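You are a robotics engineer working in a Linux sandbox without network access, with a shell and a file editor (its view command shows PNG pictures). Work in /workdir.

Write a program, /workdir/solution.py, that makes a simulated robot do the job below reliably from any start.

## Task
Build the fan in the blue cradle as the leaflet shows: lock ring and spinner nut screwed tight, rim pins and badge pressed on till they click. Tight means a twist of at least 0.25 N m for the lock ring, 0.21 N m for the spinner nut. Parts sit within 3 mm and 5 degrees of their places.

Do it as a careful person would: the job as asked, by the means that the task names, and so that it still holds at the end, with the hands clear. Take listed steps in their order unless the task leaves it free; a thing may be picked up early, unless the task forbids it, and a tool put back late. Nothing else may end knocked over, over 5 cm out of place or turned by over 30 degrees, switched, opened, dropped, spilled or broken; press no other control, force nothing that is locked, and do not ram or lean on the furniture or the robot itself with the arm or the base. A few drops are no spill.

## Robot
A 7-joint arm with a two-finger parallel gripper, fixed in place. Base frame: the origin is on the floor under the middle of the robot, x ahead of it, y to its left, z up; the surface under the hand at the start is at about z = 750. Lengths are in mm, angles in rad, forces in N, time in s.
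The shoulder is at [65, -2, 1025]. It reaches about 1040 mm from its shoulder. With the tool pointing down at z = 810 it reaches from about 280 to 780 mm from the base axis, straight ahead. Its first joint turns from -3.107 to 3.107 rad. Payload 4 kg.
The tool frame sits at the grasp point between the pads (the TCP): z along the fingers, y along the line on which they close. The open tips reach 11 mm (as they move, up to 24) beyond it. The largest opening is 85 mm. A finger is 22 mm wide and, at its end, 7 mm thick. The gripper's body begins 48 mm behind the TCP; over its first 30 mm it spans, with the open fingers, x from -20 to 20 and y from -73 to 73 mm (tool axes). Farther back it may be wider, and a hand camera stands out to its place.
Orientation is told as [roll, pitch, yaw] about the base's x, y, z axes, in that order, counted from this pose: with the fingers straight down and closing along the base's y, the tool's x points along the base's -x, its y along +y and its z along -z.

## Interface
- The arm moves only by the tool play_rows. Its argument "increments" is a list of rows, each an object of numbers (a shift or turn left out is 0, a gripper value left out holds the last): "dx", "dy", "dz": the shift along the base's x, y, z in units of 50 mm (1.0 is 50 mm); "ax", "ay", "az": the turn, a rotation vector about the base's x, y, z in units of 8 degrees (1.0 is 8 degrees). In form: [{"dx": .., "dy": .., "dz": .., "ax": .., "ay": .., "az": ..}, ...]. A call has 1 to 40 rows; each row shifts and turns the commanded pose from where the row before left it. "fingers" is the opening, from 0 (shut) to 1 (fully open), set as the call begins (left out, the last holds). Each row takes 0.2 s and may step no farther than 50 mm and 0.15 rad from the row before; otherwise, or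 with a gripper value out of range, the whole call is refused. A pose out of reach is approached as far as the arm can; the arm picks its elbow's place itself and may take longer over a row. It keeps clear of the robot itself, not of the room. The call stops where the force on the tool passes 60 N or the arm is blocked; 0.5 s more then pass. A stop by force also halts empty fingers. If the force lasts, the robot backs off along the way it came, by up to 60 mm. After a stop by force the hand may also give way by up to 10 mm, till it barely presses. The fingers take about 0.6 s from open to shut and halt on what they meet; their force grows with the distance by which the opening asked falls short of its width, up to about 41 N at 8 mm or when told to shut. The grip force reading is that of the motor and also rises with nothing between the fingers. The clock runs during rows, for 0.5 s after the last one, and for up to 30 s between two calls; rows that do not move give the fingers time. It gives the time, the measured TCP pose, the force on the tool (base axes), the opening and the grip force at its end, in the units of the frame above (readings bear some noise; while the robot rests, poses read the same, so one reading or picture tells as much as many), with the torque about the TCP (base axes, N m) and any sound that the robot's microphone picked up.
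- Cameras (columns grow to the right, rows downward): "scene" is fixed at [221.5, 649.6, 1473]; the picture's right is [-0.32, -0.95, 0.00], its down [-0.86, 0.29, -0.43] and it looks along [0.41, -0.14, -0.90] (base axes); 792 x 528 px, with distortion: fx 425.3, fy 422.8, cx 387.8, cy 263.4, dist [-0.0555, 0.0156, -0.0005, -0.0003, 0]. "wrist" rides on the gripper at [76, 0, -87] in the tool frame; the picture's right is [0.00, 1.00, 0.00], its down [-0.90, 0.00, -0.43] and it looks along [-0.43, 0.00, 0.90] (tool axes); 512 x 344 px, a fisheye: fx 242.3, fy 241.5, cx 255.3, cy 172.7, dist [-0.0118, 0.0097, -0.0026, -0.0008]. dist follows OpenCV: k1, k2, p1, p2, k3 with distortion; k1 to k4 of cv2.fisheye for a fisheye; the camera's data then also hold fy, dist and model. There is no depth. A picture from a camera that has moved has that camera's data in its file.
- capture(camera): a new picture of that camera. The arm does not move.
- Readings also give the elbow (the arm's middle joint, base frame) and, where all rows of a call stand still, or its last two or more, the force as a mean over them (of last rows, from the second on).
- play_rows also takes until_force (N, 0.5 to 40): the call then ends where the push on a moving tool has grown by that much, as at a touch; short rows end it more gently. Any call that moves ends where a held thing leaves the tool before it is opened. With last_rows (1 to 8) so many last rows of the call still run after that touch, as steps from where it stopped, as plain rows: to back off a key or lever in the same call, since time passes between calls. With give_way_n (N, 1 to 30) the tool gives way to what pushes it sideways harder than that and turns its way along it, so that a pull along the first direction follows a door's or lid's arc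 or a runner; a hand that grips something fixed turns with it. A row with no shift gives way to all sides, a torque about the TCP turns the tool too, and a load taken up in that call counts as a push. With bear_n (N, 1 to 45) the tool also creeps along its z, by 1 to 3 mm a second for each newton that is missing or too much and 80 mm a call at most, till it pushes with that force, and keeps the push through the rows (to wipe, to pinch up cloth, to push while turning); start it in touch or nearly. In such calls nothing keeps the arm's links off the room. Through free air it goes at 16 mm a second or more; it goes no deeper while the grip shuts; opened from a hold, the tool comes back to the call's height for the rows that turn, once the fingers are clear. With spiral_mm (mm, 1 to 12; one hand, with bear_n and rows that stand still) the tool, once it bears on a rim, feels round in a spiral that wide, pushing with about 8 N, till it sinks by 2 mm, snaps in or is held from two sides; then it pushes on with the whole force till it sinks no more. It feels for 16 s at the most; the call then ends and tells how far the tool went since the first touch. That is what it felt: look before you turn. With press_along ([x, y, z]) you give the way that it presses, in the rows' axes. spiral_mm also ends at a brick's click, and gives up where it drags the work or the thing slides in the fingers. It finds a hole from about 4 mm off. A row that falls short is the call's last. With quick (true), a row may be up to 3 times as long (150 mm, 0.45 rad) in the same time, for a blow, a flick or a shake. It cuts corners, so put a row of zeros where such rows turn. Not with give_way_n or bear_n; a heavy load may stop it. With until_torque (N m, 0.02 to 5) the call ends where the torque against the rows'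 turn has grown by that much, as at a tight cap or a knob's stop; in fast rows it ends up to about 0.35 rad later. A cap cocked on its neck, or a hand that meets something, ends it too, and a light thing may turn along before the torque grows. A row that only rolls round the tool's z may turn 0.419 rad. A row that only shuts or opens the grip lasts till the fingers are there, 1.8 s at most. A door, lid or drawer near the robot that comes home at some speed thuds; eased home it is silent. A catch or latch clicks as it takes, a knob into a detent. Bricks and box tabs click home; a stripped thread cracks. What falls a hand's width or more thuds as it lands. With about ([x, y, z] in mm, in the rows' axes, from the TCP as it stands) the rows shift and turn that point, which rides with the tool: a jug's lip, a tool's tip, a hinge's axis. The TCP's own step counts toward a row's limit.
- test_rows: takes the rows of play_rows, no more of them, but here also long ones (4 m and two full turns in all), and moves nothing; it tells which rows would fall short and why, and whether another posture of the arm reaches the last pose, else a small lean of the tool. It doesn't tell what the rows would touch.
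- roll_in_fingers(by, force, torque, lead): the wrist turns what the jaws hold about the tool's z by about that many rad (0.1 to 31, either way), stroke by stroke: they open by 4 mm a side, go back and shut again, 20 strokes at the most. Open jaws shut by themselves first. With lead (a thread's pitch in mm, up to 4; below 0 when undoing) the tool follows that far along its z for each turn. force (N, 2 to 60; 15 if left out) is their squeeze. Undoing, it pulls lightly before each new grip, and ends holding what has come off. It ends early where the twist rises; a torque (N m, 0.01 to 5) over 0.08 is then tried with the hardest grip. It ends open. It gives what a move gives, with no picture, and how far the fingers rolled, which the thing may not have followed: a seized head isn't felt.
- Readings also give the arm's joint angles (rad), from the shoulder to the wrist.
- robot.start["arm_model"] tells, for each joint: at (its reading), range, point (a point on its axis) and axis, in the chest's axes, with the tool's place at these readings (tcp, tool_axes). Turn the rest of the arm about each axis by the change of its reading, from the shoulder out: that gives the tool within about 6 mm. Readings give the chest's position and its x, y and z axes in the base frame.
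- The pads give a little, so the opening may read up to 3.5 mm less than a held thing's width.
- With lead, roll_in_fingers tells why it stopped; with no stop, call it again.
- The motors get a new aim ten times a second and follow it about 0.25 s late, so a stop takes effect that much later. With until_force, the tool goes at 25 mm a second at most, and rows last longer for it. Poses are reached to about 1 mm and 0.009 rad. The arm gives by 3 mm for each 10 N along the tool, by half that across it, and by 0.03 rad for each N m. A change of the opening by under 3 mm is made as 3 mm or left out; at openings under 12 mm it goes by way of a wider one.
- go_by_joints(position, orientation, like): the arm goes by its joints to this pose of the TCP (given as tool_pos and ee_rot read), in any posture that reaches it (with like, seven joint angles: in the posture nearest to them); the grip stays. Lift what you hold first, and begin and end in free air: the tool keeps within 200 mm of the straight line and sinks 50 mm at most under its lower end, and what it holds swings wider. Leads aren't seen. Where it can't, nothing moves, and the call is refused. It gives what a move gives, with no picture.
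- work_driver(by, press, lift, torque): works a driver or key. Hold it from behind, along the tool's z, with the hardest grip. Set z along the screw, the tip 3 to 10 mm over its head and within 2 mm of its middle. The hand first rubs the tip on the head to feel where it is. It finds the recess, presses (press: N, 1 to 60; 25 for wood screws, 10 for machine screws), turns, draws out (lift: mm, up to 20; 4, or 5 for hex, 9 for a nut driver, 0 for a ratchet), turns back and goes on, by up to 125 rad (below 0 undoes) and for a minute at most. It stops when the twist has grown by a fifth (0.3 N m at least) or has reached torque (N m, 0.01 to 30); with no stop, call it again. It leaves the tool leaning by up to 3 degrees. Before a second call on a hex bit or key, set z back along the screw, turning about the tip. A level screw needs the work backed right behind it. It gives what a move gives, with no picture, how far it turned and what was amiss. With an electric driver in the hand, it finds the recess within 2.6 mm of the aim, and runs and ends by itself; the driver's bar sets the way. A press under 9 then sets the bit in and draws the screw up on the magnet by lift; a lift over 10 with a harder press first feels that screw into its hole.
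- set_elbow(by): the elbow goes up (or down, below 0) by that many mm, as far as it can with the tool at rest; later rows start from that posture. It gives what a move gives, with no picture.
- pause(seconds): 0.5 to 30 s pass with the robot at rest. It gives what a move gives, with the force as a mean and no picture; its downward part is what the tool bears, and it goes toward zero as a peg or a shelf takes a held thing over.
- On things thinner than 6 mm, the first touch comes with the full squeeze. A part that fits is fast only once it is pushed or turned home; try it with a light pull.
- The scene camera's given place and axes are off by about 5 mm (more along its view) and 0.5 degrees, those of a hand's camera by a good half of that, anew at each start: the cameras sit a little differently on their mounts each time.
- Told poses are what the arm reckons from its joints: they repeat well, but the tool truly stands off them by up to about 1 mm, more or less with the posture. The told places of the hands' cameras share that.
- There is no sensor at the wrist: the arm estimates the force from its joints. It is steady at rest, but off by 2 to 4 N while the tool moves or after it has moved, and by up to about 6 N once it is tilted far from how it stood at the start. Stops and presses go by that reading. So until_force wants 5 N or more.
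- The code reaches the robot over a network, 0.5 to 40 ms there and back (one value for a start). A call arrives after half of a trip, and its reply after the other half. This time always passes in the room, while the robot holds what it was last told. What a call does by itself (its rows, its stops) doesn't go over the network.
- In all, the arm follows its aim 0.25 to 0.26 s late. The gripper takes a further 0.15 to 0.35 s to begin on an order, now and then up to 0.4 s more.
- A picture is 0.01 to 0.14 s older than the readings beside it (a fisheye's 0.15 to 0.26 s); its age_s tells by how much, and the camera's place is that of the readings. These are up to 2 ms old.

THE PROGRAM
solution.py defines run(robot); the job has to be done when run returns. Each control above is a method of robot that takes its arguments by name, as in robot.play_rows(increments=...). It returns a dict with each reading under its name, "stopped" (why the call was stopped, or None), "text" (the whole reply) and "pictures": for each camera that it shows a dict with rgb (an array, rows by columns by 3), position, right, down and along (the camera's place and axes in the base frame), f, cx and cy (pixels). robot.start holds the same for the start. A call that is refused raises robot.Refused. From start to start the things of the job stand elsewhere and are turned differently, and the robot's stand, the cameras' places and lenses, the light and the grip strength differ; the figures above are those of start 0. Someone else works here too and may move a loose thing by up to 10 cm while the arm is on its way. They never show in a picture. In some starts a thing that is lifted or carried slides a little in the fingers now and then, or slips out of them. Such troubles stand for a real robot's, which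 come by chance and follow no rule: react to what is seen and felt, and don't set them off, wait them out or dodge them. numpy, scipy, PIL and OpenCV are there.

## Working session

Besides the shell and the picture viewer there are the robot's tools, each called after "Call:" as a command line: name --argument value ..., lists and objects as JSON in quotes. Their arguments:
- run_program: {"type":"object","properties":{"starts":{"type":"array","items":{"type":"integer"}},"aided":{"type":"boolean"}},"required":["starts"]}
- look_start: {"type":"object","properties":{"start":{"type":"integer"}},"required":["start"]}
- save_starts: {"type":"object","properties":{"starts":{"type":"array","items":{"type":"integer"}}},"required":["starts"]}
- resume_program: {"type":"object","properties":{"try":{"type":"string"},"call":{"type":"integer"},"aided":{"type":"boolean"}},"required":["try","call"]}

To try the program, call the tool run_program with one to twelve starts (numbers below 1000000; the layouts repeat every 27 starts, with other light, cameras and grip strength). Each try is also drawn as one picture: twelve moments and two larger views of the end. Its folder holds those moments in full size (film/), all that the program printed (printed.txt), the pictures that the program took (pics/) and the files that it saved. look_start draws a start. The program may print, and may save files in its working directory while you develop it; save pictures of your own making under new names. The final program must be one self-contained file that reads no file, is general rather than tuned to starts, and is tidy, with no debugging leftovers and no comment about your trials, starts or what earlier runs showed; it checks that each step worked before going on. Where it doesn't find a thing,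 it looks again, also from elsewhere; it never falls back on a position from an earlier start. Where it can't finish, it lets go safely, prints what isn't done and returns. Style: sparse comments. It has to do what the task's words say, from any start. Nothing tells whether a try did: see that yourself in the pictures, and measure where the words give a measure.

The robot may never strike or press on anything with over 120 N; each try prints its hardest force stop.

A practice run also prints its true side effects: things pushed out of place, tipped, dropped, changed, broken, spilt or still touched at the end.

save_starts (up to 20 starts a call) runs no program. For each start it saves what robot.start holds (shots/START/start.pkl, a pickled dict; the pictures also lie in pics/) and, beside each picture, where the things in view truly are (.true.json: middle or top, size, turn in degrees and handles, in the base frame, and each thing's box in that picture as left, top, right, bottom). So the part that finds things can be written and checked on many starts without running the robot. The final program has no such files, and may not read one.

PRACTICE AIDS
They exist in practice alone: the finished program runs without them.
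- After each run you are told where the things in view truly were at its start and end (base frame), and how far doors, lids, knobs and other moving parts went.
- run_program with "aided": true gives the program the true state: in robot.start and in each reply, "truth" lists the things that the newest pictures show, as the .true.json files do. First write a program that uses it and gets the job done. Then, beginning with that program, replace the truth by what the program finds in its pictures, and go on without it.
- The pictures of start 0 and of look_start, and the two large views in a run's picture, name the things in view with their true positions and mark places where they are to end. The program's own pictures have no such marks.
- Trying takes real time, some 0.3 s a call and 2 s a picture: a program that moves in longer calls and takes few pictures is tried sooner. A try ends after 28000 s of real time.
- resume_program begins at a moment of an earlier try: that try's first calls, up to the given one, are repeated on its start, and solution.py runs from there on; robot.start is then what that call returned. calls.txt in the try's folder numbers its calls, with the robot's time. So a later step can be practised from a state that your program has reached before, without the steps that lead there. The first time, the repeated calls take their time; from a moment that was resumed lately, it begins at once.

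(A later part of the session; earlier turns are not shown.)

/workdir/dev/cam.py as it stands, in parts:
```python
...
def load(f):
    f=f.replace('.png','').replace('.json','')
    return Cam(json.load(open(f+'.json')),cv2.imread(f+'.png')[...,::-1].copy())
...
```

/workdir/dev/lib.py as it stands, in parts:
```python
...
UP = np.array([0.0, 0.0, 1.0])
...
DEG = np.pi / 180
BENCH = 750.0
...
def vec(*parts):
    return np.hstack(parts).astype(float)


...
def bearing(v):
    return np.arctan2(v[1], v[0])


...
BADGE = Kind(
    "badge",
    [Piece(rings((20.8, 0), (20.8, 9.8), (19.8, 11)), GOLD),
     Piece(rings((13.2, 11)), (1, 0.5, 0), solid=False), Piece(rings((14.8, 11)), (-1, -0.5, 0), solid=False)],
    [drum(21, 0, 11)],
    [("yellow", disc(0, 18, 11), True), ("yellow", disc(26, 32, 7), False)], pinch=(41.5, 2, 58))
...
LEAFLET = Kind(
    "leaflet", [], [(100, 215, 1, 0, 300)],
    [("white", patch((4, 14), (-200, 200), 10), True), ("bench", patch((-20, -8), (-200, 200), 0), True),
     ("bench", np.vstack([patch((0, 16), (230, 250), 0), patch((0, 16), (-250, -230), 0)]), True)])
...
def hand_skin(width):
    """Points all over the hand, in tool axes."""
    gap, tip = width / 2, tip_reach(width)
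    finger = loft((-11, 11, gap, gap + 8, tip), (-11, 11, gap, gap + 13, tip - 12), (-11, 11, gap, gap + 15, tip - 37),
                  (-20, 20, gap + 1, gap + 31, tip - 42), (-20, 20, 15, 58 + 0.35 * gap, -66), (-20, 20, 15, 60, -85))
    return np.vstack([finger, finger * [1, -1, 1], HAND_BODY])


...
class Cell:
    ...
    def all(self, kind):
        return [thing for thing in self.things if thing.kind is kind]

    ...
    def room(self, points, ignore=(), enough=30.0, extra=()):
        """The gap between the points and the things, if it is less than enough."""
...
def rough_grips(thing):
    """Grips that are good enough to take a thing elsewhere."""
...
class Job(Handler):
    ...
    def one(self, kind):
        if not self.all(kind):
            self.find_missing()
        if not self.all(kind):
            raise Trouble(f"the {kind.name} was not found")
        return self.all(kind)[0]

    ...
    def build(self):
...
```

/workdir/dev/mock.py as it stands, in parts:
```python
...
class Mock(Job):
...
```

```bash
cd /workdir && ls runs/062_start63/pics | grep png | tr '\n' ' ' | head -c 1500; python - <<'E'
import cv2, glob, numpy as np, json
fs=sorted(glob.glob('runs/062_start63/pics/*wrist.png'), key=lambda f:int(f.split('/')[-1].split('_')[0]))
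for f in fs:
    j=json.load(open(f[:-3]+'json'))
    p=j.get('position')
    if abs(p[2]-1040)<40 or abs(p[2]-1060)<30: print(f,p)
E
```

```text
000_scene.png 000_wrist.png 004_wrist.png 007_wrist.png 011_wrist.png 014_wrist.png 019_wrist.png 023_wrist.png 028_wrist.png 033_wrist.png 037_wrist.png 042_wrist.png 047_wrist.png 065_wrist.png 072_wrist.png 077_wrist.png 085_wrist.png 089_wrist.png 106_wrist.png 112_wrist.png 125_wrist.png 130_wrist.png 134_wrist.png 150_wrist.png 156_wrist.png 161_wrist.png 168_wrist.png 172_wrist.png 187_wrist.png 193_wrist.png 198_wrist.png 205_wrist.png 210_wrist.png 225_wrist.png 232_wrist.png 243_wrist.png 246_wrist.png 249_wrist.png 252_wrist.png 256_wrist.png 261_wrist.png 276_wrist.png 283_wrist.png 287_wrist.png 294_wrist.png 300_wrist.png 315_wrist.png 321_wrist.png 325_wrist.png 333_wrist.png 338_wrist.png 345_wrist.png 355_wrist.png 359_wrist.png 366_wrist.png 380_wrist.png 387_wrist.png 399_wrist.png 403_wrist.png 407_wrist.png 415_wrist.png 433_wrist.png 437_wrist.png 446_wrist.png 461_wrist.png 469_wrist.png 480_wrist.png 485_wrist.png 489_wrist.png 502_wrist.png 510_wrist.png 565_wrist.png 569_wrist.png 573_wrist.png 580_wrist.png 591_wrist.png 594_wrist.png 599_wrist.png 607_wrist.png 636_wrist.png 640_wrist.png 643_wrist.png 646_wrist.png 650_wrist.png 658_wrist.png 669_wrist.png 672_wrist.png 676_wrist.png 683_wrist.png 710_wrist.png 717_wrist.png 736_wrist.png 743_wrist.png 769_wrist.png 777_wrist.png 800_wrist.png 807_wrist.png 847_wrist.png runs/062_start63/pics/019_wrist.png [411.1, 203.2, 1001.2]
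runs/062_start63/pics/023_wrist.png [503.2, 265.6, 1001.9]
runs/062_start63/pics/028_wrist.png [434.8, 355.1, 1001.4]
runs/062_start63/pics/033_wrist.png [349.9, 282.0, 1001.3]
runs/062_start63/pics/037_wrist.png [346.4, 383.1, 1022.2]
runs/062_start63/pics/042_wrist.png [528.1, 195.2, 1022.3]
runs/062_start63/pics/125_wrist.png [428.2, 408.1, 1059.4]
runs/062_start63/pics/130_wrist.png [495.3, 335.2, 1059.6]
runs/062_start63/pics/243_wrist.png [264.3, 299.1, 1058.9]
runs/062_start63/pics/246_wrist.png [336.3, 233.2, 1059.2]
runs/062_start63/pics/355_wrist.png [555.9, 314.5, 1006.7]
runs/062_start63/pics/359_wrist.png [488.0, 401.4, 1006.0]
runs/062_start63/pics/387_wrist.png [402.1, 426.7, 1043.1]
runs/062_start63/pics/415_wrist.png [547.0, 364.4, 1012.5]
runs/062_start63/pics/433_wrist.png [557.0, 314.0, 1006.5]
runs/062_start63/pics/437_wrist.png [489.0, 400.9, 1005.6]
runs/062_start63/pics/469_wrist.png [535.1, 379.5, 1013.3]
runs/062_start63/pics/480_wrist.png [488.8, 401.8, 1006.2]
runs/062_start63/pics/485_wrist.png [557.0, 314.4, 1006.2]
runs/062_start63/pics/510_wrist.png [538.4, 387.1, 1022.7]
runs/062_start63/pics/565_wrist.png [343.6, 579.2, 1059.2]
runs/062_start63/pics/569_wrist.png [426.9, 529.2, 1060.5]
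runs/062_start63/pics/580_wrist.png [538.7, 386.1, 1023.2]
runs/062_start63/pics/591_wrist.png [488.6, 402.1, 1006.2]
runs/062_start63/pics/594_wrist.png [557.0, 315.1, 1005.6]
runs/062_start63/pics/607_wrist.png [533.6, 379.2, 1017.5]
runs/062_start63/pics/636_wrist.png [556.7, 313.6, 1007.7]
runs/062_start63/pics/640_wrist.png [488.5, 401.6, 1007.6]
runs/062_start63/pics/658_wrist.png [535.2, 378.7, 1064.9]
runs/062_start63/pics/683_wrist.png [537.2, 513.5, 1002.4]
runs/062_start63/pics/717_wrist.png [438.6, 316.2, 1004.4]
runs/062_start63/pics/743_wrist.png [508.4, 295.1, 1003.6]
runs/062_start63/pics/777_wrist.png [345.8, 467.1, 1003.7]
runs/062_start63/pics/807_wrist.png [423.1, 137.8, 1005.6]
runs/062_start63/pics/847_wrist.png [419.4, 138.6, 1055.0]
```

```bash
cd /workdir && python - <<'E'
import cv2, numpy as np
ims=[cv2.imread(f'runs/062_start63/pics/{n}_wrist.png') for n in (243,246)]
ims=[cv2.resize(i[60:260,106:406],None,fx=2.5,fy=2.5,interpolation=cv2.INTER_CUBIC) for i in ims]
cv2.imwrite('view/a.png',np.hstack(ims))
E
```

```text
(no output)
```

View /workdir/view/a.png

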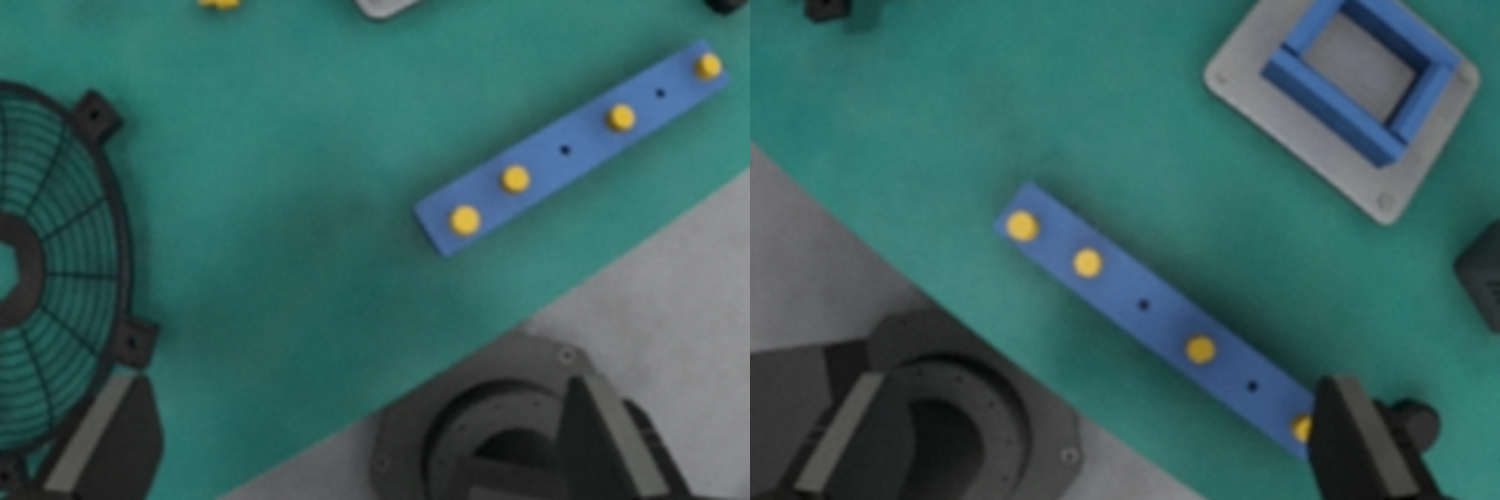

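```bash
cd /workdir && awk '/#5[0-9] /{f=1} f{print; n++} n>32{exit}' runs/062_start67/log.txt | cut -c1-250 | sed -E 's/ m\[[^]]*\]//'; echo ......; awk '/#27[4-9] /{f=1} f{print; n++} n>32{exit}' runs/062_start67/log.txt | cut -c1-250| sed -E 's/ m\[[^]]*\]//'
```

```text
  #51 play1  t89.5 p[212.6, 349.6, 797.1] f[-0.6, -1.4, 2.1] q[0.9, 0.6, -0.3] w22.4 g0.0 
  #52 play8 {'until_force': 7} t91.6 p[212.7, 349.3, 775.3] f[2.0, 0.3, 2.7] q[0.9, 0.6, -0.3] w22.4 g0.0 
  #53 play1 {'fingers': 0.0} t92.7 p[212.8, 349.4, 775.4] f[1.96, 0.36, 2.74] q[0.9, 0.6, -0.3] w12.8 g42.0 
  #54 play3  t93.8 p[212.6, 349.9, 815.5] f[0.1, 1.6, -1.1] q[0.9, 0.6, -0.3] w12.8 g41.3 
  #55 play18  t98.5 p[-108.6, 591.4, 794.8] f[-0.7, -0.3, 0.0] q[1.9, 1.0, 0.1] w12.8 g41.8 
  #56 play18 {'until_force': 5} t102.5 p[-108.6, 591.6, 775.3] f[-0.3, -0.3, 1.0] q[1.9, 1.0, 0.1] w12.8 g41.8 stopped in row 18: the force on the tool changed by as much as was asked; the commanded pose now lies on the row's lin
  #57 play1 {'fingers': 0.16} t103.7 p[-108.6, 591.8, 775.3] f[-0.58, 0.07, 1.01] q[1.9, 1.0, 0.1] w14.4 g0.1 
  #58 play1 {'fingers': 0.26} t104.8 p[-108.6, 591.8, 775.3] f[-0.68, 0.14, 1.02] q[1.9, 1.0, 0.1] w22.4 g0.0 
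  #59 play3  t105.9 p[-108.2, 591.0, 815.4] f[-0.3, -1.3, -0.2] q[1.9, 0.9, 0.1] w22.4 g0.1 
put_down([-174.6  453.8    6.5]) -> None [0.0s]
plan(rim pin@[-174.3  454.     6.5]y33t90 (grip(side 33 lean 64 cost 0.0))) -> (grip(side 33 lean 64 cost 0.0) ([-170.  -85.   16.])) [0.1s]
  #60 play10  t111.9 p[-125.0, 581.1, 814.8] f[2.1, -0.8, 1.3] q[1.9, 1.4, -1.1] w22.4 g0.1 out of reach, approached as far as the arm can: row 9 (row 9: the arm would meet the robot's body; short by 1.0 mm and 0.052 rad)
  #61 set_ {'by': 200} t112.7 p[-124.5, 581.2, 814.6] f[2.1, -0.8, 1.4] q[1.9, 1.4, -1.1] w22.4 g0.0 out of reach, approached as far as the arm can: row 1
  #62 play2  t113.4 p[-124.3, 581.4, 815.2] f[2.7, -1.0, 1.5] q[1.9, 1.4, -1.1] w22.4 g0.1 out of reach, approached as far as the arm can: row 1 (row 1: the arm would meet the robot's body; short by 1.0 mm and 0.052 rad)
  #63 set_ {'by': 200} t114.2 p[-124.3, 581.4, 815.3] f[2.7, -1.1, 1.5] q[1.9, 1.4, -1.1] w22.4 g0.1 out of reach, approached as far as the arm can: row 1
  #64 play24  t115.6 p[-124.4, 581.0, 970.3] f[3.6, -2.1, 2.1] q[1.9, 1.2, -1.1] w22.0 g0.0 out of reach, approached as far as the arm can: row 4 (row 4: the arm would meet the robot's body; short by 22.0 mm and 0.0 rad)
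  #65 play3  t116.5 p[-125.1, 581.4, 1012.5] f[2.2, -1.3, -0.2] q[1.9, 1.1, -1.1] w22.0 g0.1 out of reach, approached as far as the arm can: row 2 (row 2: the arm would meet the robot's body; short by 30.0 mm and 0.0 rad)
  #66 set_ {'by': 200} t117.3 p[-124.8, 581.4, 1012.5] f[2.1, -1.3, -0.2] q[1.9, 1.1, -1.1] w22.0 g0.1 out of reach, approached as far as the arm can: row 1
  #67 go_by_joints REFUSED it found no way there; nothing moved
  #68 play6  t119.0 p[-124.6, 581.6, 811.7] f[5.2, -0.6, 1.2] q[1.9, 1.4, -1.0] w22.4 g0.0 
  #69 set_ {'by': 200} t119.8 p[-124.4, 581.5, 811.9] f[4.8, -0.8, 0.9] q[1.9, 1.4, -1.0] w22.4 g0.1 out of reach, approached as far as the arm can: row 1
  #70 play2  t120.7 p[-124.4, 581.6, 812.0] f[4.8, -0.8, 0.9] q[1.9, 1.4, -1.0] w22.4 g0.1 
  #71 set_ {'by': 200} t121.5 p[-124.4, 581.5, 811.9] f[4.8, -0.8, 0.9] q[1.9, 1.4, -1.0] w22.4 g0.0 out of reach, approached as far as the arm can: row 1
rack_pin(rim pin@[-86.1   6.    6.5]y-207t90) TROUBLE a pose was not reached
recover() -> None [0.0s]
plan(rim pin@[  11.2 -153.3    6.5]y-46t90 (grip(side -46 lean 64 cost 0.0))) -> None [0.0s]
plan_move(rim pin@[  11.2 -153.3    6.5]y-46t90 ()) -> (grip(side -46 lean 0 cost 0.0) ([  44.9 -225.5    6.5])) [0.5s]
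  #73 play30  t129.6 p[451.8, 298.4, 815.7] f[0.5, -0.6, 1.2] q[0.0, 1.0, -1.2] w22.4 g0.0 
  #74 set_ {'by': 200} t132.2 p[452.2, 298.5, 815.7] f[-0.4, -0.3, 0.5] q[0.6, 0.7, -0.2] w22.0 g0.0 out of reach, approached as far as the arm can: row 1
  seen rim pin@[  11.  -153.     6.5]y-46t90 q1.00 moved [-0.31  0.08]
plan_move(rim pin@[  11.  -153.     6.5]y-46t90 ()) -> (grip(side -46 lean 0 cost 0.0) ([  44.9 -225.5    6.5])) [0.5s]
  #77 play1  t134.7 p[451.8, 299.6, 797.4] f[-1.6, 0.8, 1.7] q[0.6, 0.7, -0.1] w22.4 g0.2 
  #78 play8 {'until_force': 7} t136.8 p[451.1, 299.6, 775.7] f[-1.6, 0.4, 1.8] q[0.6, 0.8, -0.1] w22.0 g0.0 
......
  #274 play1  t447.6 p[173.4, 321.7, 804.7] f[-0.7, 1.0, 1.3] q[1.7, 0.7, 0.3] w12.4 g42.3 
  #275 play14 {'until_force': 5} t449.0 p[173.1, 322.1, 802.8] f[-1.1, 1.8, 1.4] q[1.7, 0.7, 0.3] w12.4 g42.3 stopped in row 4: the force on the tool changed by as much as was asked; the commanded pose now lies on the row's line, 
  #276 play1  t449.7 p[173.1, 322.3, 805.0] f[-1.9, 0.9, 0.7] q[1.7, 0.7, 0.3] w12.4 g41.5 
  #277 play1  t450.4 p[174.1, 322.6, 805.1] f[-1.6, 0.7, 0.5] q[1.7, 0.7, 0.3] w12.4 g41.9 
  #278 play14 {'until_force': 5} t451.7 p[174.3, 322.6, 803.0] f[-1.4, 0.4, 1.4] q[1.7, 0.7, 0.3] w12.4 g41.5 stopped in row 4: the force on the tool changed by as much as was asked; the commanded pose now lies on the row's line,
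  #279 play1  t452.4 p[174.3, 322.9, 805.4] f[-1.6, 0.5, 0.7] q[1.7, 0.7, 0.3] w12.4 g41.8 
  #280 play1  t453.1 p[172.8, 323.5, 805.1] f[-0.5, 0.1, 1.3] q[1.7, 0.7, 0.3] w12.4 g42.1 
  #281 play14 {'until_force': 5} t456.1 p[172.4, 323.1, 792.4] f[0.3, -1.3, 2.3] q[1.7, 0.7, 0.3] w12.4 g41.7 stopped in row 13: the force on the tool changed by as much as was asked; the commanded pose now lies on the row's line,
lower([-170.    50.6   16. ] 11 3 5) -> True [0.0s]
   GAP 1.0 1.1 2.3
  #282 play1 {'fingers': 0.16} t457.3 p[173.4, 323.5, 792.6] f[-0.11, -1.1, 1.83] q[1.7, 0.7, 0.3] w14.4 g0.1 
  #283 play1 {'fingers': 0.26} t458.4 p[173.4, 323.5, 792.6] f[0.21, -0.72, 1.35] q[1.7, 0.7, 0.3] w22.4 g0.1 
  #284 play3  t459.5 p[173.3, 323.8, 832.6] f[-1.5, 1.4, 0.4] q[1.7, 0.6, 0.3] w22.4 g0.1 
  fit rim pin at [-169.5   50.6   16.1] d[ 0.49 -0.41  0.07] r[0. 0. 0.] q0.72 -> s29
rack_pin(rim pin@[-137.4  159.5    6.5]y-178t90) -> None [1.5s]
plan(rim pin@[-174.3  454.     6.5]y33t90 (grip(side 33 lean 64 cost 0.0))) -> (grip(side 33 lean 64 cost 0.0) ([-170.  -17.   16.])) [0.0s]
  #287 play27  t469.8 p[-101.5, 572.8, 854.0] f[3.2, -1.0, 0.9] q[1.9, 1.3, -1.0] w22.4 g0.0 out of reach, approached as far as the arm can: row 25 (row 25: the arm would meet the robot's body; short by 6.0 mm and 0.035 rad)
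  #288 set_ {'by': 200} t470.6 p[-101.3, 572.8, 854.0] f[3.0, -0.9, 1.0] q[1.9, 1.3, -1.0] w22.4 g0.1 out of reach, approached as far as the arm can: row 1
  #289 play3  t471.9 p[-120.1, 579.2, 854.0] f[2.6, -2.6, 0.3] q[1.9, 1.4, -1.1] w22.4 g0.0 out of reach, approached as far as the arm can: row 2 (row 2: the arm would meet the robot's body; short by 6.0 mm and 0.035 rad)
  #290 set_ {'by': 200} t472.7 p[-120.0, 579.3, 854.4] f[2.6, -2.6, 0.4] q[1.9, 1.4, -1.1] w22.4 g0.0 out of reach, approached as far as the arm can: row 1
  #291 play24  t473.8 p[-119.7, 579.2, 930.3] f[2.7, -2.5, -1.2] q[1.9, 1.2, -1.0] w22.4 g0.0 out of reach, approached as far as the arm can: row 3 (row 3: the arm would meet the robot's body; short by 38.0 mm and 0.0 rad)
  #292 play4  t474.9 p[-119.7, 578.7, 992.3] f[2.6, -1.0, -1.7] q[1.9, 1.1, -1.0] w22.4 g0.0 out of reach, approached as far as the arm can: row 2 (row 2: the arm would meet the robot's body; short by 12.0 mm and 0.0 rad)
  #293 set_ {'by': 200} t475.7 p[-119.5, 578.8, 991.8] f[2.7, -1.2, -1.5] q[1.9, 1.1, -1.0] w22.4 g0.0 out of reach, approached as far as the arm can: row 1
  #294 go_by_joints REFUSED it found no way there; nothing moved
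  #295 play5  t476.4 p[-119.4, 578.9, 991.7] f[2.0, -1.0, -1.3] q[1.9, 1.1, -1.0] w22.4 g0.1 out of reach, approached as far as the arm can: row 1 (row 1: the arm would meet the robot's body; short by 5.0 mm and 0.035 rad)
  #296 set_ {'by': 200} t477.2 p[-120.3, 578.7, 991.9] f[3.4, -1.2, -1.0] q[1.9, 1.1, -1.0] w22.4 g0.1 out of reach, approached as far as the arm can: row 1
  #297 play5  t477.9 p[-120.2, 578.7, 991.8] f[3.4, -1.1, -1.0] q[1.9, 1.1, -1.0] w22.4 g0.0 out of reach, approached as far as the arm can: row 1 (row 1: the arm would meet the robot's body; short by 5.0 mm and 0.017 rad)
  #298 set_ {'by': 200} t478.7 p[-120.3, 578.7, 991.9] f[3.4, -1.2, -1.0] q[1.9, 1.1, -1.0] w22.4 g0.1 out of reach, approached as far as the arm can: row 1
rack_pin(rim pin@[-174.3  454.     6.5]y33t90) TROUBLE a pose was not reached
recover() -> None [0.0s]
plan(rim pin@[-174.3  454.     6.5]y33t90 (grip(side 33 lean 64 cost 0.0))) -> (grip(side 33 lean 64 cost 0.0) ([-170.  -17.   16.])) [0.0s]
  #300 play5  t480.5 p[-120.3, 578.7, 991.9] f[3.4, -1.2, -1.0] q[1.9, 1.1, -1.0] w22.4 g0.0 out of reach, approached as far as the arm can: row 1 (row 1: the arm would meet the robot's body; short by 5.0 mm and 0.017 rad)
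  #301 set_ {'by': 200} t481.3 p[-120.3, 578.7, 991.9] f[3.4, -1.2, -1.0] q[1.9, 1.1, -1.0] w22.4 g0.1 out of reach, approached as far as the arm can: row 1
```

```bash
cd /workdir && grep -n "rear guard was not gripped" runs/062_start71/log.txt | head -1; n=$(grep -n "rear guard was not gripped" runs/062_start71/log.txt | head -1 | cut -d: -f1); sed -n "$((n-12)),$((n+24))p" runs/062_start71/log.txt | cut -c1-220 | sed -E 's/ m\[[^]]*\]//'
```

```text
352:put_on(rear guard [-0.78  0.27  1.31  2.36  3.41  4.46] 0.00) TROUBLE the rear guard was not gripped
put_down([  95. -195.    0.]) -> None [0.0s]
clear_way() -> None [0.8s]
== checkpoint clear_way call 300 t=496.3
>> STEP fit_rear_guard t 496.3
plan(rear guard@[-40.9 293.8   0. ]y14t0 (grip(side 134 lean 0 cost 0.0) grip(side -46 lean 0 cost 0.0) grip(side -166 lean 0 cost 0.0) grip(side 14 lean 0 cost 0.0) grip(side -106 lean 0 cost 0.0) grip(side 74 lean 0 co
  #301 play1 {'fingers': 0.31} t497.4 p[474.0, 397.2, 817.8] f[0.29, 0.07, 1.5] q[0.7, 0.9, -0.2] w25.6 g0.0 
  #302 play11  t500.1 p[130.9, 618.7, 843.6] f[1.4, 1.9, 1.2] q[1.4, 0.9, -0.1] w25.6 g0.2 
  seen rear guard@[-41.5 293.7   0. ]y14t0 q0.67 moved [-0.35 -0.55]
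plan(rear guard@[-41.5 293.7   0. ]y14t0 (grip(side 134 lean 0 cost 0.0) grip(side -46 lean 0 cost 0.0) grip(side -166 lean 0 cost 0.0) grip(side 14 lean 0 cost 0.0) grip(side -106 lean 0 cost 0.0) grip(side 74 lean 0 co
  #305 play1  t501.9 p[130.1, 617.3, 826.1] f[1.0, 2.0, 0.1] q[1.4, 0.9, -0.1] w25.6 g0.1 
  #306 play8 {'until_force': 7} t504.0 p[130.0, 617.3, 803.0] f[0.8, 2.5, 1.6] q[1.4, 1.0, -0.1] w25.6 g0.0 
  #307 play1 {'fingers': 0.0} t505.1 p[130.0, 617.5, 803.9] f[0.39, 2.5, 2.62] q[1.4, 1.0, -0.1] w9.0 g46.8 
put_on(rear guard [-0.78  0.27  1.31  2.36  3.41  4.46] 0.00) TROUBLE the rear guard was not gripped
  #309 play1 {'fingers': 0.12} t507.8 p[130.0, 617.0, 803.6] f[0.8, 1.64, 2.24] q[1.4, 1.0, -0.1] w9.9 g0.1 
  #310 play1 {'fingers': 0.31} t508.9 p[130.0, 617.0, 803.4] f[1.87, 1.41, 2.33] q[1.4, 1.0, -0.1] w25.9 g0.0 
  #311 play1  t509.6 p[130.0, 617.1, 803.6] f[1.96, 1.54, 2.27] q[1.4, 1.0, -0.1] w25.9 g0.2 
  #312 play5 {'until_force': 12} t511.1 p[130.2, 616.7, 823.6] f[1.2, 1.6, 1.1] q[1.4, 0.9, -0.1] w25.9 g0.0 
  #313 play5 {'until_force': 12} t512.6 p[130.0, 617.1, 844.0] f[1.5, 0.2, -0.6] q[1.4, 0.9, -0.1] w25.9 g0.1 
  #314 play1 {'fingers': 1.0} t514.1 p[130.0, 617.2, 843.9] f[1.52, 0.24, -0.53] q[1.4, 0.9, -0.1] w84.8 g0.0 
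  #315 play10  t517.5 p[-35.1, 616.4, 949.5] f[1.6, 2.0, -0.6] q[1.8, 0.6, -0.2] w84.8 g0.1 
  #318 play15  t522.1 p[100.2, 622.4, 948.9] f[-0.6, 0.4, 1.6] q[0.9, 0.8, -0.9] w84.8 g0.0 
  #319 set_ {'by': 200} t524.4 p[100.4, 622.7, 948.9] f[1.4, 2.2, 0.1] q[1.2, 0.6, -0.2] w84.8 g0.0 out of reach, approached as far as the arm can: row 1
search(rear guard 1 rear guard@[-41.6 294.3   0.2]y13t0) -> (rear guard@[-40.5 292.8   0. ]y14t0) [0.3s]
seek(rear guard@[-41.6 294.3   0.2]y13t0) -> None [0.3s]
recover() -> None [0.3s]
>> STEP fit_rear_guard t 525.4
plan(rear guard@[-40.5 292.8   0. ]y14t0 (grip(side 134 lean 0 cost 0.0) grip(side -46 lean 0 cost 0.0) grip(side -166 lean 0 cost 0.0) grip(side 14 lean 0 cost 0.0) grip(side -106 lean 0 cost 0.0) grip(side 74 lean 0 co
  #322 play1 {'fingers': 0.31} t527.0 p[100.5, 622.8, 948.9] f[1.32, 2.1, 0.14] q[1.2, 0.6, -0.2] w26.2 g0.1 
  #323 play8  t529.1 p[-41.2, 574.1, 843.9] f[-0.3, -0.1, 0.8] q[1.7, 0.8, -0.0] w26.2 g0.1 
  seen rear guard@[-40.5 293.4   0. ]y14t0 q0.61 moved [-0.48  0.43]
plan(rear guard@[-40.5 293.4   0. ]y14t0 (grip(side 134 lean 0 cost 0.0) grip(side -46 lean 0 cost 0.0) grip(side -166 lean 0 cost 0.0) grip(side 14 lean 0 cost 0.0) grip(side -106 lean 0 cost 0.0) grip(side 74 lean 0 co
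  #326 play1  t530.9 p[-40.3, 574.2, 826.1] f[1.6, 1.1, 0.1] q[1.7, 0.9, -0.0] w26.2 g0.1 
  #327 play8 {'until_force': 7} t533.0 p[-40.4, 574.9, 803.3] f[-0.1, 2.2, 3.3] q[1.7, 0.9, -0.0] w26.2 g0.0 
  #328 play1 {'fingers': 0.0} t534.1 p[-40.5, 574.7, 803.6] f[-0.38, 1.71, 3.5] q[1.7, 0.9, -0.0] w9.3 g46.9 
put_on(rear guard [-0.78  0.27  1.31  2.36  3.41  4.46] 0.00) TROUBLE the rear guard was not gripped
  #330 play1 {'fingers': 0.12} t536.6 p[-40.6, 574.7, 803.5] f[-0.14, 2.23, 2.0] q[1.7, 0.9, -0.0] w9.9 g0.0 
  #331 play1 {'fingers': 0.31} t537.7 p[-40.6, 574.7, 803.5] f[0.31, 2.75, 0.91] q[1.7, 0.9, -0.0] w25.9 g0.0 
```

```bash
cd /workdir && grep -l "robot's body" runs/*/log.txt | tr '\n' ' '; echo; grep -h "robot's body" runs/*/log.txt | sed -E 's/.*(p\[[^]]*\]).*(q\[[^]]*\]).*/\2/' | sort | uniq -c | sort -rn | head -30; echo; cat runs/0[3-6]*/log.txt | grep -oE "q\[[^]]*\]" | awk -F'[][, ]+' '($2>1.85||$2<-1.5){print $2,$3,$4}' | sort | uniq -c | sort -k2,2n -k3,3n | awk '{printf "%s:(%s %s %s) ", $1,$2,$3,$4}' | head -c 3000; grep -n "def holding" -A2 src_w7/f_hands.py
```

```text
runs/062_start67/log.txt 
     56 q[1.9, 0.9, -0.9]
     16 q[1.9, 1.0, -1.0]
      9 q[1.9, 1.1, -1.0]
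      3 q[1.9, 1.4, -1.1]
      2 q[1.9, 1.2, -1.0]
      2 q[1.9, 0.8, -0.9]
      1 q[1.9, 1.3, -1.0]
      1 q[1.9, 1.2, -1.1]
      1 q[1.9, 1.1, -1.1]
      1 q[1.9, 1.1, -0.9]
      1 q[1.9, 1.1, -0.8]
      1 q[1.9, 1.0, -0.6]

1:(-1.8 -0.5 -1.1) 1:(1.9 -1.0 0.7) 1:(1.9 -0.7 1.1) 1:(1.9 -0.2 0.2) 1:(1.9 -0.2 0.9) 1:(1.9 -0.0 0.3) 1:(1.9 0.0 1.0) 1:(1.9 0.1 0.8) 1:(1.9 0.7 0.4) 1:(1.9 0.7 0.6) 1:(1.9 0.7 0.7) 2:(1.9 0.7 0.3) 4:(1.9 0.8 -0.9) 5:(1.9 0.8 0.3) 6:(1.9 0.8 0.4) 1:(1.9 0.9 0.1) 1:(1.9 0.9 0.7) 112:(1.9 0.9 -0.9) 1:(1.9 1.0 -0.1) 1:(1.9 1.0 0.7) 1:(1.9 1.0 0.9) 2:(1.9 1.0 -0.6) 2:(1.9 1.0 0.3) 2:(1.9 1.0 0.5) 4:(1.9 1.0 0.1) 30:(1.9 1.0 -1.0) 1:(1.9 1.1 0.4) 2:(1.9 1.1 -0.8) 2:(1.9 1.1 -0.9) 2:(1.9 1.1 -1.1) 3:(1.9 1.1 0.2) 7:(1.9 1.1 0.3) 18:(1.9 1.1 -1.0) 1:(1.9 1.2 -1.1) 1:(1.9 1.2 0.1) 1:(1.9 1.2 0.4) 2:(1.9 1.2 -0.1) 3:(1.9 1.2 -0.0) 3:(1.9 1.2 -0.7) 3:(1.9 1.2 -1.0) 6:(1.9 1.2 0.3) 7:(1.9 1.2 0.2) 12:(1.9 1.2 -0.6) 16:(1.9 1.2 -0.5) 1:(1.9 1.3 -0.1) 2:(1.9 1.3 -0.0) 2:(1.9 1.3 -1.0) 2:(1.9 1.3 0.8) 3:(1.9 1.3 -0.7) 4:(1.9 1.3 0.2) 6:(1.9 1.3 -0.4) 8:(1.9 1.3 0.1) 14:(1.9 1.3 -0.2) 26:(1.9 1.3 -0.5) 36:(1.9 1.3 -0.6) 1:(1.9 1.4 -0.9) 1:(1.9 1.4 0.9) 2:(1.9 1.4 -0.1) 2:(1.9 1.4 -0.2) 2:(1.9 1.4 -0.4) 4:(1.9 1.4 -1.0) 4:(1.9 1.4 0.2) 6:(1.9 1.4 -0.5) 6:(1.9 1.4 -1.1) 9:(1.9 1.4 -0.3) 16:(1.9 1.4 -0.6) 1:(1.9 1.5 1.1) 2:(1.9 1.5 -0.3) 2:(1.9 1.5 -1.0) 3:(1.9 1.5 -0.9) 1:(2.0 -0.6 0.8) 1:(2.0 0.1 1.1) 1:(2.0 0.8 -0.9) 1:(2.0 0.8 0.5) 1:(2.1 -0.1 0.5) 1:(2.2 -0.8 1.0) 1:(2.2 -0.5 1.1) 1:(2.3 -0.8 0.8) 1:(2.4 -0.6 1.0) 1:(2.4 -0.4 1.3) 1:(2.5 -0.3 2.3) 2:(2.6 -0.4 1.8) 1:(2.9 -0.7 2.3) 1:(2.9 -0.7 2.4) 2:(3.0 -0.8 2.4) 1:(3.0 -0.7 1.5) 1:(3.1 -0.9 1.6) 3:(3.1 -0.9 1.7) 4:(3.1 -0.7 1.7) 2:(3.1 -0.6 1.5) 2:(3.1 -0.6 2.6) 128:    def holding(self):
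129-        return self.held is not None and abs(self.arm.width - self.grasp.width + 0.5) < 3.5
130-
```

```bash
cd /workdir && for f in runs/0[56]*/log.txt; do awk '/>> STEP fit_rear_guard/{f=1} f&&/fingers.: 0.0}/{match($0,/ w[0-9.]+ g[0-9.]+/); a=substr($0,RSTART,RLENGTH); getline; match($0,/ w[0-9.]+/); printf "%s ->%s |", a, substr($0,RSTART,RLENGTH); exit}' $f; done; echo; cat src/a_geom.py
```

```text
 w6.4 g48.5 -> w6.4 | w6.3 g38.3 -> w6.3 | w8.8 g37.7 -> w7.9 | w8.3 g44.9 -> w6.7 | w8.4 g44.6 -> w6.7 | w7.9 g50.0 -> w6.8 | w8.6 g42.8 -> w6.6 | w8.1 g38.9 -> w6.7 | w8.0 g43.5 -> w6.8 | w8.9 g48.7 -> w6.7 | w8.8 g48.0 -> w7.2 | w8.3 g42.5 -> w6.7 | w8.3 g42.8 -> w6.7 | w8.8 g42.9 -> w7.1 | w6.4 g49.3 -> w6.4 | w6.4 g41.5 -> w6.4 | w6.4 g41.3 -> w6.4 | w6.9 g38.7 -> w6.4 | w6.4 g49.0 -> w6.4 | w6.4 g41.7 -> w6.4 | w8.5 g41.8 -> w6.8 | w8.0 g49.2 -> w6.8 | w8.4 g50.1 -> w6.8 | w9.0 g46.8 -> | w8.4 g44.6 -> w6.8 | w8.8 g39.3 -> w7.2 | w8.0 g47.6 -> w6.6 | w6.4 g43.1 -> w6.4 | w8.5 g44.7 -> w6.8 | w8.7 g39.7 -> w7.3 |
"""Builds the desk fan in the blue cradle, step by step as the leaflet shows."""
import contextlib
import functools
import itertools

import cv2
import numpy as np
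from scipy import ndimage
from scipy.spatial.transform import Rotation

UP = np.array([0.0, 0.0, 1.0])
DOWN_POSE = np.diag([-1.0, 1.0, -1.0])
LENS = np.array([76.0, 0.0, -87.0])
DEG = np.pi / 180
BENCH = 750.0


class Trouble(Exception):
    """A step did not go as planned."""


# ---------------------------------------------------------------- geometry

def vec(*parts):
    return np.hstack(parts).astype(float)


def norm(v):
    return np.linalg.norm(v, axis=-1)


def unit(v):
    return v / np.maximum(norm(v), 1e-9)[..., None]


def wrap(angle, period=2 * np.pi):
    return (angle + period / 2) % period - period / 2


def heading(angle):
    angle = np.asarray(angle, float)
    return np.stack([np.cos(angle), np.sin(angle), np.zeros_like(angle)], -1)


def bearing(v):
    return np.arctan2(v[1], v[0])


def turn(rotvec):
    return cv2.Rodrigues(np.asarray(rotvec, float))[0]


def rotvec(matrix):
    return Rotation.from_matrix(matrix).as_rotvec()


def spin(angle):
    c, s = np.cos(angle), np.sin(angle)
    return np.array([[c, -s, 0], [s, c, 0], [0, 0, 1.0]])


def attitude(side, lean=0.0):
    """Fingers down with the camera toward `side`; a lean points the fingers that way too."""
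    return spin(side + np.pi) @ turn([0, lean, 0]) @ DOWN_POSE


def tip_reach(width):
    """How far the fingertips reach beyond the TCP at this opening."""
    return np.sqrt(57.5 ** 2 - (37 - (85 - width) / 2) ** 2) - 33.4
```

```bash
cd /workdir && cat dev/x17.py | head -40; cat dev/mock.py | head -90; grep -n "badge" runs/062_start74/log.txt | tail -22 | head -8 | cut -c1-160
```

```text
def run(robot):
    import glob
    folder = [f.split('/')[3] for f in glob.glob('/workdir/runs/05[26]*/ck_%s.pkl' % FROM) if abs(_pk.load(open(f, 'rb'))[3] - robot.start['time']) < 0.06][0]
    job = restore(robot, folder, FROM); arm = job.arm; arm.note(robot.start); arm.resync(); job.tight_lugs = set()
    try: experiment(job)
    except Exception: log(_tb.format_exc()); print(_tb.format_exc())
    finish(job)
import sys,pickle,json,os,time; os.chdir('/tmp'); sys.path.insert(0,'/workdir'); sys.path.insert(0,'/workdir/dev')
import lib as S
from lib import *
np.set_printoptions(precision=0,suppress=True)
TRUE = {'fan motor': MOTOR, 'dished rear guard': REAR_GUARD, 'shaft collar': COLLAR, 'small impeller': IMPELLER, 'small front guard': FRONT_GUARD,
        'lock ring': RING, 'spinner nut': NUT, 'centre badge': BADGE, 'rim pin': PIN, 'leaflet': LEAFLET}
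lay=pickle.load(open('/workdir/dev/lay.pkl','rb'))
class Refused(Exception): pass
class Rb:
    Refused=Refused
    def __init__(s,n):
        s.start=pickle.load(open(f'/workdir/shots/{n}/start.pkl','rb')); s.r=dict(s.start); s.p=vec(s.r['tool_pos']); s.R=DOWN_POSE.copy(); s.n=0
    def out(s,**k):
        arm=s.job.arm; q=arm.posture(s.p,s.R)[0]
        return dict(s.r,**{'tool_pos':s.p.copy(),'ee_rot':Rotation.from_matrix(s.R@DOWN_POSE.T).as_euler('xyz'),'joint angles':q,'elbow':arm.shoulder+400*UP,'stopped':None,'text':''},**k) if not k else {**s.out(),**k}
    def play_rows(s,increments,fingers=None,**o):
        s.n+=1
        for r in increments:
            d=vec(r['dx'],r['dy'],r['dz'])*50; w=vec(r['ax'],r['ay'],r['az'])*8*DEG
            if norm(d)>50 or norm(w)>0.15: raise Refused(f'row {norm(d)} {norm(w)}')
            if s.job.arm.span(s.p+d,turn(w)@s.R)>s.job.arm.longest+6: s.job.notes.append('REACH'); return s.out(text='out of reach')
            s.p=s.p+d; s.R=turn(w)@s.R
        if fingers is not None: s.r['width']=fingers*85
        return s.out()
    def pause(s,**k): return s.out()
    def roll_in_fingers(s,**k): s.p=s.p-7*UP; return s.out(**{'stopped':'torque asked for','fingers rolled':37})
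S.fit=lambda views,pieces,p,R,*a,**k:(p,R,1.0)
class Mock(Job):
    def __init__(s,n):
        super().__init__(Rb(n)); s.robot.job=s; s.n=n; s.notes=[]
    def survey(job):
        s=job.n; C,a=lay[s]; a=45*round(a/45)*DEG; C=vec(C,BENCH)
        job.cradle=Thing(CRADLE,C,spin(a)); job.rack=Thing(RACK,C+spin(a)@RACK_AT,spin(a)); job.things=[job.cradle,job.rack]
        R=spin(a)@turn([0,26*DEG,0]); job.things.append(Thing(LEAFLET,C+spin(a)@vec(205,-120,0)+96*R[:,0],R))
        for t in json.load(open(f'/workdir/shots/{s}/pics/000_scene.true.json'))['things']:
            k=TRUE[t['name']]; y=t['yaw']*DEG; c=vec(t['centre'])
            if k is LEAFLET: continue
            if k is IMPELLER: c=c+spin(y)@vec(-6.3,4.6,0)
            if k is PIN:
                if 100<t['tilt']<150: y+=2.6
                c=c-5.5*heading(y)*np.sin(t['tilt']*DEG)
            job.things.append(Thing(k,*resting(k,c,y,t['tilt']*DEG*(k is PIN))))
        job.spots=np.array([C+spin(a)@vec(u,v,0) for u in range(-180,300,25) for v in range(-450,451,25)])
        job.miss=[k.name for k,c in PARTS.items() if len(job.all(k))<c]
    def rel(s,p): return (p-s.cradle.p)@s.cradle.R
    def look(s): return None
    def locate(s,t): return True
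    def holding(s): return s.held is not None
    def peek(s): pass
    def bias(s,l): return 0
    def check_hold(s,*a,**k): return True
    def find_missing(s): pass
    def lower(s,p,R,*a,**k): return s.arm.move(*tool_for(s.hold,p,R))
    def press(s,tip,p,*a,**k): s.arm.move(p-s.arm.aim_R@tip); s.arm.sounds='snap'; return True
    def move(s,t,*a):
        p=s.rel(t.p); r=super().move(t,*a); s.notes.append(('m:' if r else 'X:')+t.kind.name.split()[-1]+('' if r else str(p[:2]))); return r
    def attempt(s,step,*a):
        def f(*a):
            try: return step(*a)
            except Trouble as e: step.__name__!='rack_pin' and s.notes.append(f'!{step.__name__}:{e}'); raise
        s.notes.append('|') if step.__name__ in('fit_motor','fit_rear_guard','fit_front_guard') else 0
        return super().attempt(f,*a)
if __name__=='__main__':
  import itertools
  for s in [int(x) for x in sys.argv[1:]] or [x if x in lay else x+27 for x in range(27)]:
    job=Mock(s); t0=time.time(); print(s,end=' '); job.build()
    print('    ',job.miss or '',' '.join(k+(f'*{n}' if n>1 else '') for k,n in ((k,len(list(g))) for k,g in itertools.groupby(job.notes)))[:420],round(time.time()-t0),'s',flush=True)
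958:seek(badge@[ -4.5 103.  212.3]y0t0) -> None [0.2s]
960:>> STEP fit_badge t 1557.2
961:plan(badge@[ 88.9 106.    0. ]y0t0 (([ -0.1   0.4 169.2]) ([ -0.1   0.4 169.2]) ([ -0.1   0.4 169.2]) ([ -0.1   0.4 169.2]) ([ -0.1   0.4 169.2]) ([ -0.1   
962:plan_move(badge@[ 88.9 106.    0. ]y0t0 ()) -> None [0.1s]
963:put_on(badge [0.   0.52 1.05 1.57 2.09 2.62 3.14 3.67 4.19 4.71 5.24 5.76] 1.00) TROUBLE the badge cannot be reached
964:fit_badge() TROUBLE the badge cannot be reached
966:>> STEP fit_badge t 1558.5
967:plan(badge@[ 88.9 106.    0. ]y0t0 (([ -0.1   0.4 169.2]) ([ -0.1   0.4 169.2]) ([ -0.1   0.4 169.2]) ([ -0.1   0.4 169.2]) ([ -0.1   0.4 169.2]) ([ -0.1   
```

```bash
cd /workdir && sed -n 1,60p dev/x11.py; cat src/*.py > dev/lib.py; cat > dev/t_badge.py <<'E'
import sys; sys.path.insert(0,'/workdir/dev')
from mock import *
job=Mock(20 if 20 in lay else 47)
job.fit_badge=lambda: None
job.build()
b=job.one(BADGE); print(job.cradle.p, [(t.kind.name,t.p) for t in job.all(LEAFLET)])
L=job.all(LEAFLET)[0]
b.p=vec(398,604,750)
for g in rough_grips(b):
    ease=min(job.arm.ease(g.p+h*UP,g.R) for h in (0,40))
    pts=hand_skin(g.opening)@g.R.T+g.p
    gaps=[job.room(pts+h*UP,[b],12) for h in (0,20,40)]
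    if ease>-0.3 and min(gaps)>-15: print(round(bearing(g.R[:,0])/DEG), round(np.arccos(-g.R[2,2])/DEG), round(ease,2), np.round(gaps), round(pts[:,2].min()-BENCH,1))
E
OMP_NUM_THREADS=1 python dev/t_badge.py | head -50
```

```text
_attempt = Job.attempt
def attempt(self, step, *a):
    if step.__name__ == 'rack_pin': return _attempt(self, step, *a)
    name = step.__name__ + ''.join(_show(x).replace(' ', '') for x in a) + (str(7 - len(self.lugs)) if step.__name__ == 'fit_pin' else '')
    log('>> STEP', name, 't', self.robot.last['time']); r = _attempt(self, step, *a)
    if not r: checkpoint(self, name)
    return r
Job.attempt = attempt
trace(Job, 'rack_pin', 'fit_motor', 'put_on', 'confirm', 'sits', 'screw_on', 'fit_pin', 'fit_badge', 'clear_way', 'survey', 'lay_down')
def finish(job):
    if job.robot.truth and job.foot is not None:
        job.look()
        for t in job.robot.truth:
            if t['name'] != 'leaflet': log('   END', t['name'], rel(vec(t['centre'])), t['yaw'], t['tilt'])
def run(robot):
    job = Job(Spy(robot))
    try:
        job.build()
    except Exception:
        log(_tb.format_exc()); print(_tb.format_exc())
    finish(job)
The fan is built.
[414. 453. 750.] [('leaflet', array([704., 574., 708.]))]
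0 0 0.64 [-10. -10.  -9.] 5.0
0 12 1.0 [-10. -10. -10.] 4.9
0 24 1.0 [-10.  -9. -10.] 4.7
0 36 1.0 [-6. -7. -9.] 4.4
0 48 1.0 [ 3. -4. -5.] 4.0
0 60 0.74 [12.  3. -4.] 3.5
15 0 0.64 [-10. -10.  -9.] 5.0
15 12 1.0 [-10. -11. -10.] 4.9
15 24 1.0 [-10. -10. -10.] 4.7
15 36 1.0 [-11. -11. -11.] 4.4
15 48 0.25 [ -9. -10. -10.] 4.0
30 0 0.64 [-10. -10.  -9.] 5.0
30 12 1.0 [-10. -10. -10.] 4.9
30 24 1.0 [-10. -10. -10.] 4.7
30 36 0.61 [-11. -11. -11.] 4.4
45 0 0.64 [ -9. -10.  -9.] 5.0
45 12 1.0 [ -9. -10.  -8.] 4.9
45 24 1.0 [-10. -10. -10.] 4.7
45 36 0.16 [-11. -11. -11.] 4.4
60 0 0.64 [-6. -7. -2.] 5.0
60 12 1.0 [-11.  -9.  -6.] 4.9
60 24 1.0 [-11. -10. -10.] 4.7
60 36 0.1 [-11. -11. -11.] 4.4
75 0 0.64 [-6. -7. -2.] 5.0
75 12 1.0 [-11. -11.  -5.] 4.9
75 24 1.0 [-11. -11. -10.] 4.7
75 36 0.13 [-11. -11. -11.] 4.4
90 0 0.64 [-6. -7.  1.] 5.0
90 12 1.0 [-11. -11.  -5.] 4.9
90 24 1.0 [-11. -11. -10.] 4.7
90 36 0.55 [-11. -11. -11.] 4.4
105 0 0.64 [-6. -7. -1.] 5.0
105 12 1.0 [-11. -11.  -5.] 4.9
105 24 1.0 [-11. -11. -10.] 4.7
105 36 1.0 [-11. -11. -11.] 4.4
105 48 0.14 [-13. -11. -11.] 4.0
120 0 0.64 [-6. -7. -2.] 5.0
120 12 1.0 [-11. -11.  -5.] 4.9
120 24 1.0 [-11. -11. -10.] 4.7
120 36 1.0 [-11. -11. -11.] 4.4
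120 48 1.0 [-10. -11. -11.] 4.0
120 60 0.6 [-11. -11. -11.] 3.5
135 0 0.64 [-6. -7. -3.] 5.0
135 12 1.0 [-11.  -9.  -7.] 4.9
135 24 1.0 [-11. -10. -10.] 4.7
135 36 1.0 [-11. -11. -11.] 4.4
135 48 1.0 [-10. -11. -11.] 4.0
135 60 1.0 [-10. -11. -11.] 3.5
```

```bash
cd /workdir && cat dev/slips.py | head -30; python dev/slips.py 03 04 05 06 | cut -c1-170 | head -70
```

```text
import sys,glob,re
for pre in sys.argv[1:]:
  for f in sorted(glob.glob(f'runs/{pre}*/log.txt')):
    L=open(f).read().split('\n'); grip=None; n=0
    for i,l in enumerate(L):
        m=re.search(r"#\d+ play1 \{'fingers': 0.0\} t([\d.]+) p\[([^\]]*)\].* w([\d.]+)",l)
        if m and float(m[3])>3: grip=(float(m[1]),[float(x) for x in m[2].split(',')],m[3]); n+=1
        if 'left the tool' in l and '#' in l:
            m=re.search(r" t([\d.]+) p\[([^\]]*)\]",l); p=[float(x) for x in m[2].split(',')]
            sk=[k for k in L[i:i+60] if k.startswith('search') and not k.split('->')[1].strip().startswith('()')][:1]
            d=sum((a-b)**2 for a,b in zip(p[:2],grip[1][:2]))**.5
            print(f[5:16],'grip#',n,'w',grip[2],'dt %.1f'%(float(m[1])-grip[0]),'dxy %.0f dz %.0f'%(d,p[2]-grip[1][2]),re.sub(r' +',' ',sk[0])[:130] if sk else 'NOT FOUND')
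038_start32 grip# 6 w 12.8 dt 7.2 dxy 266 dz 68 search(rim pin 1 rim pin@[-94.8 -41.2 65.2]y60t27) -> (rim pin@[-89.4 -32.4 6.5]y-258t90) [0.7s]
043_start30 grip# 2 w 12.0 dt 1.5 dxy 1 dz 5 NOT FOUND
047_start30 grip# 39 w 12.3 dt 20.9 dxy 68 dz 2 NOT FOUND
052_start42 grip# 25 w 12.4 dt 4.7 dxy 200 dz 192 search(rim pin 1 rim pin@[ 17.6 -3.2 207.4]y-39t0) -> (rim pin@[-175.6 -215.4 6.5]y-212t90) [1.2s]
055_start44 grip# 4 w 12.4 dt 3.4 dxy 8 dz 40 search(rim pin 1 rim pin@[ 106. -180.8 46.5]y-123t90) -> (rim pin@[ 120.2 -174.3 11. ]y-209t180) [0.2s]
056_start50 grip# 18 w 8.8 dt 2.6 dxy 26 dz 152 search(rear guard 1 rear guard@[-79.7 261.3 151.8]y8t0) -> (rear guard@[-68.6 238. 0. ]y13t0) [0.3s]
056_start53 grip# 16 w 26.9 dt 2.9 dxy 212 dz 54 NOT FOUND
056_start58 grip# 18 w 17.6 dt 2.4 dxy 37 dz 153 search(shaft collar 1 shaft collar@[ 83.3 -159.1 152.6]y5t0) -> (shaft collar@[ 60.8 -173.8 0. ]y0t0) [0.0s]
056_start62 grip# 17 w 29.9 dt 2.5 dxy 113 dz 30 search(spinner nut 1 spinner nut@[ 94.6 -170.4 29.8]y0t0) -> (spinner nut@[ 111.5 -120.9 0. ]y0t0) [0.0s]
056_start62 grip# 19 w 6.4 dt 2.7 dxy 78 dz 152 search(rear guard 1 rear guard@[-24.6 255.9 152.2]y31t0) -> (rear guard@[-48.7 236.9 0. ]y24t0) [0.3s]
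056_start65 grip# 2 w 12.4 dt 5.0 dxy 104 dz 70 search(rim pin 1 rim pin@[-109.2 -114. 69.2]y-35t62) -> (rim pin@[-106.1 -120. 6.5]y-114t90) [0.3s]
056_start65 grip# 14 w 12.4 dt 7.0 dxy 148 dz 47 search(rim pin 1 rim pin@[-170.6 -50.7 42.7]y-45t0) -> (rim pin@[321.1 614.7 6.5]y31t90) [0.5s]
059_start50 grip# 8 w 12.8 dt 1.4 dxy 0 dz 40 search(rim pin 1 rim pin@[-170.3 -17.1 56.1]y45t0) -> (rim pin@[ 10.4 -14.5 10.7]y86t116) [1.7s]
060_start50 grip# 15 w 12.4 dt 8.2 dxy 415 dz 46 search(rim pin 1 rim pin@[-201.1 -74.8 42.5]y-29t3) -> (rim pin@[-208.1 -43.8 6.5]y-15t90) [0.3s]
062_start63 grip# 4 w 12.8 dt 4.3 dxy 94 dz 69 search(rim pin 1 rim pin@[18.7 45.3 67.7]y-19t64) -> (rim pin@[ 2. 126.7 6.5]y-248t90) [0.4s]
062_start63 grip# 10 w 12.8 dt 7.0 dxy 248 dz 46 search(rim pin 1 rim pin@[-170.5 85.2 43.7]y-270t0) -> (rim pin@[-181.2 88.4 10.6]y20t115) [0.2s]
062_start74 grip# 15 w 8.0 dt 2.3 dxy 9 dz 151 search(rear guard 1 rear guard@[-93.8 231.5 151.5]y18t0) -> (rear guard@[-117.1 203.6 0. ]y18t0) [0.3s]
062_start74 grip# 26 w 12.9 dt 1.0 dxy 1 dz 41 NOT FOUND
062_start74 grip# 36 w 42.0 dt 3.7 dxy 240 dz 212 search(badge 1 badge@[ -4.5 103. 212.3]y0t0) -> (badge@[ 88.9 106. 0. ]y0t0) [0.1s]
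062_start76 grip# 10 w 12.7 dt 7.5 dxy 231 dz 69 search(rim pin 1 rim pin@[-114. -25.9 67.3]y-3t29) -> (rim pin@[-114.5 -13.6 6.5]y37t90) [0.3s]
```

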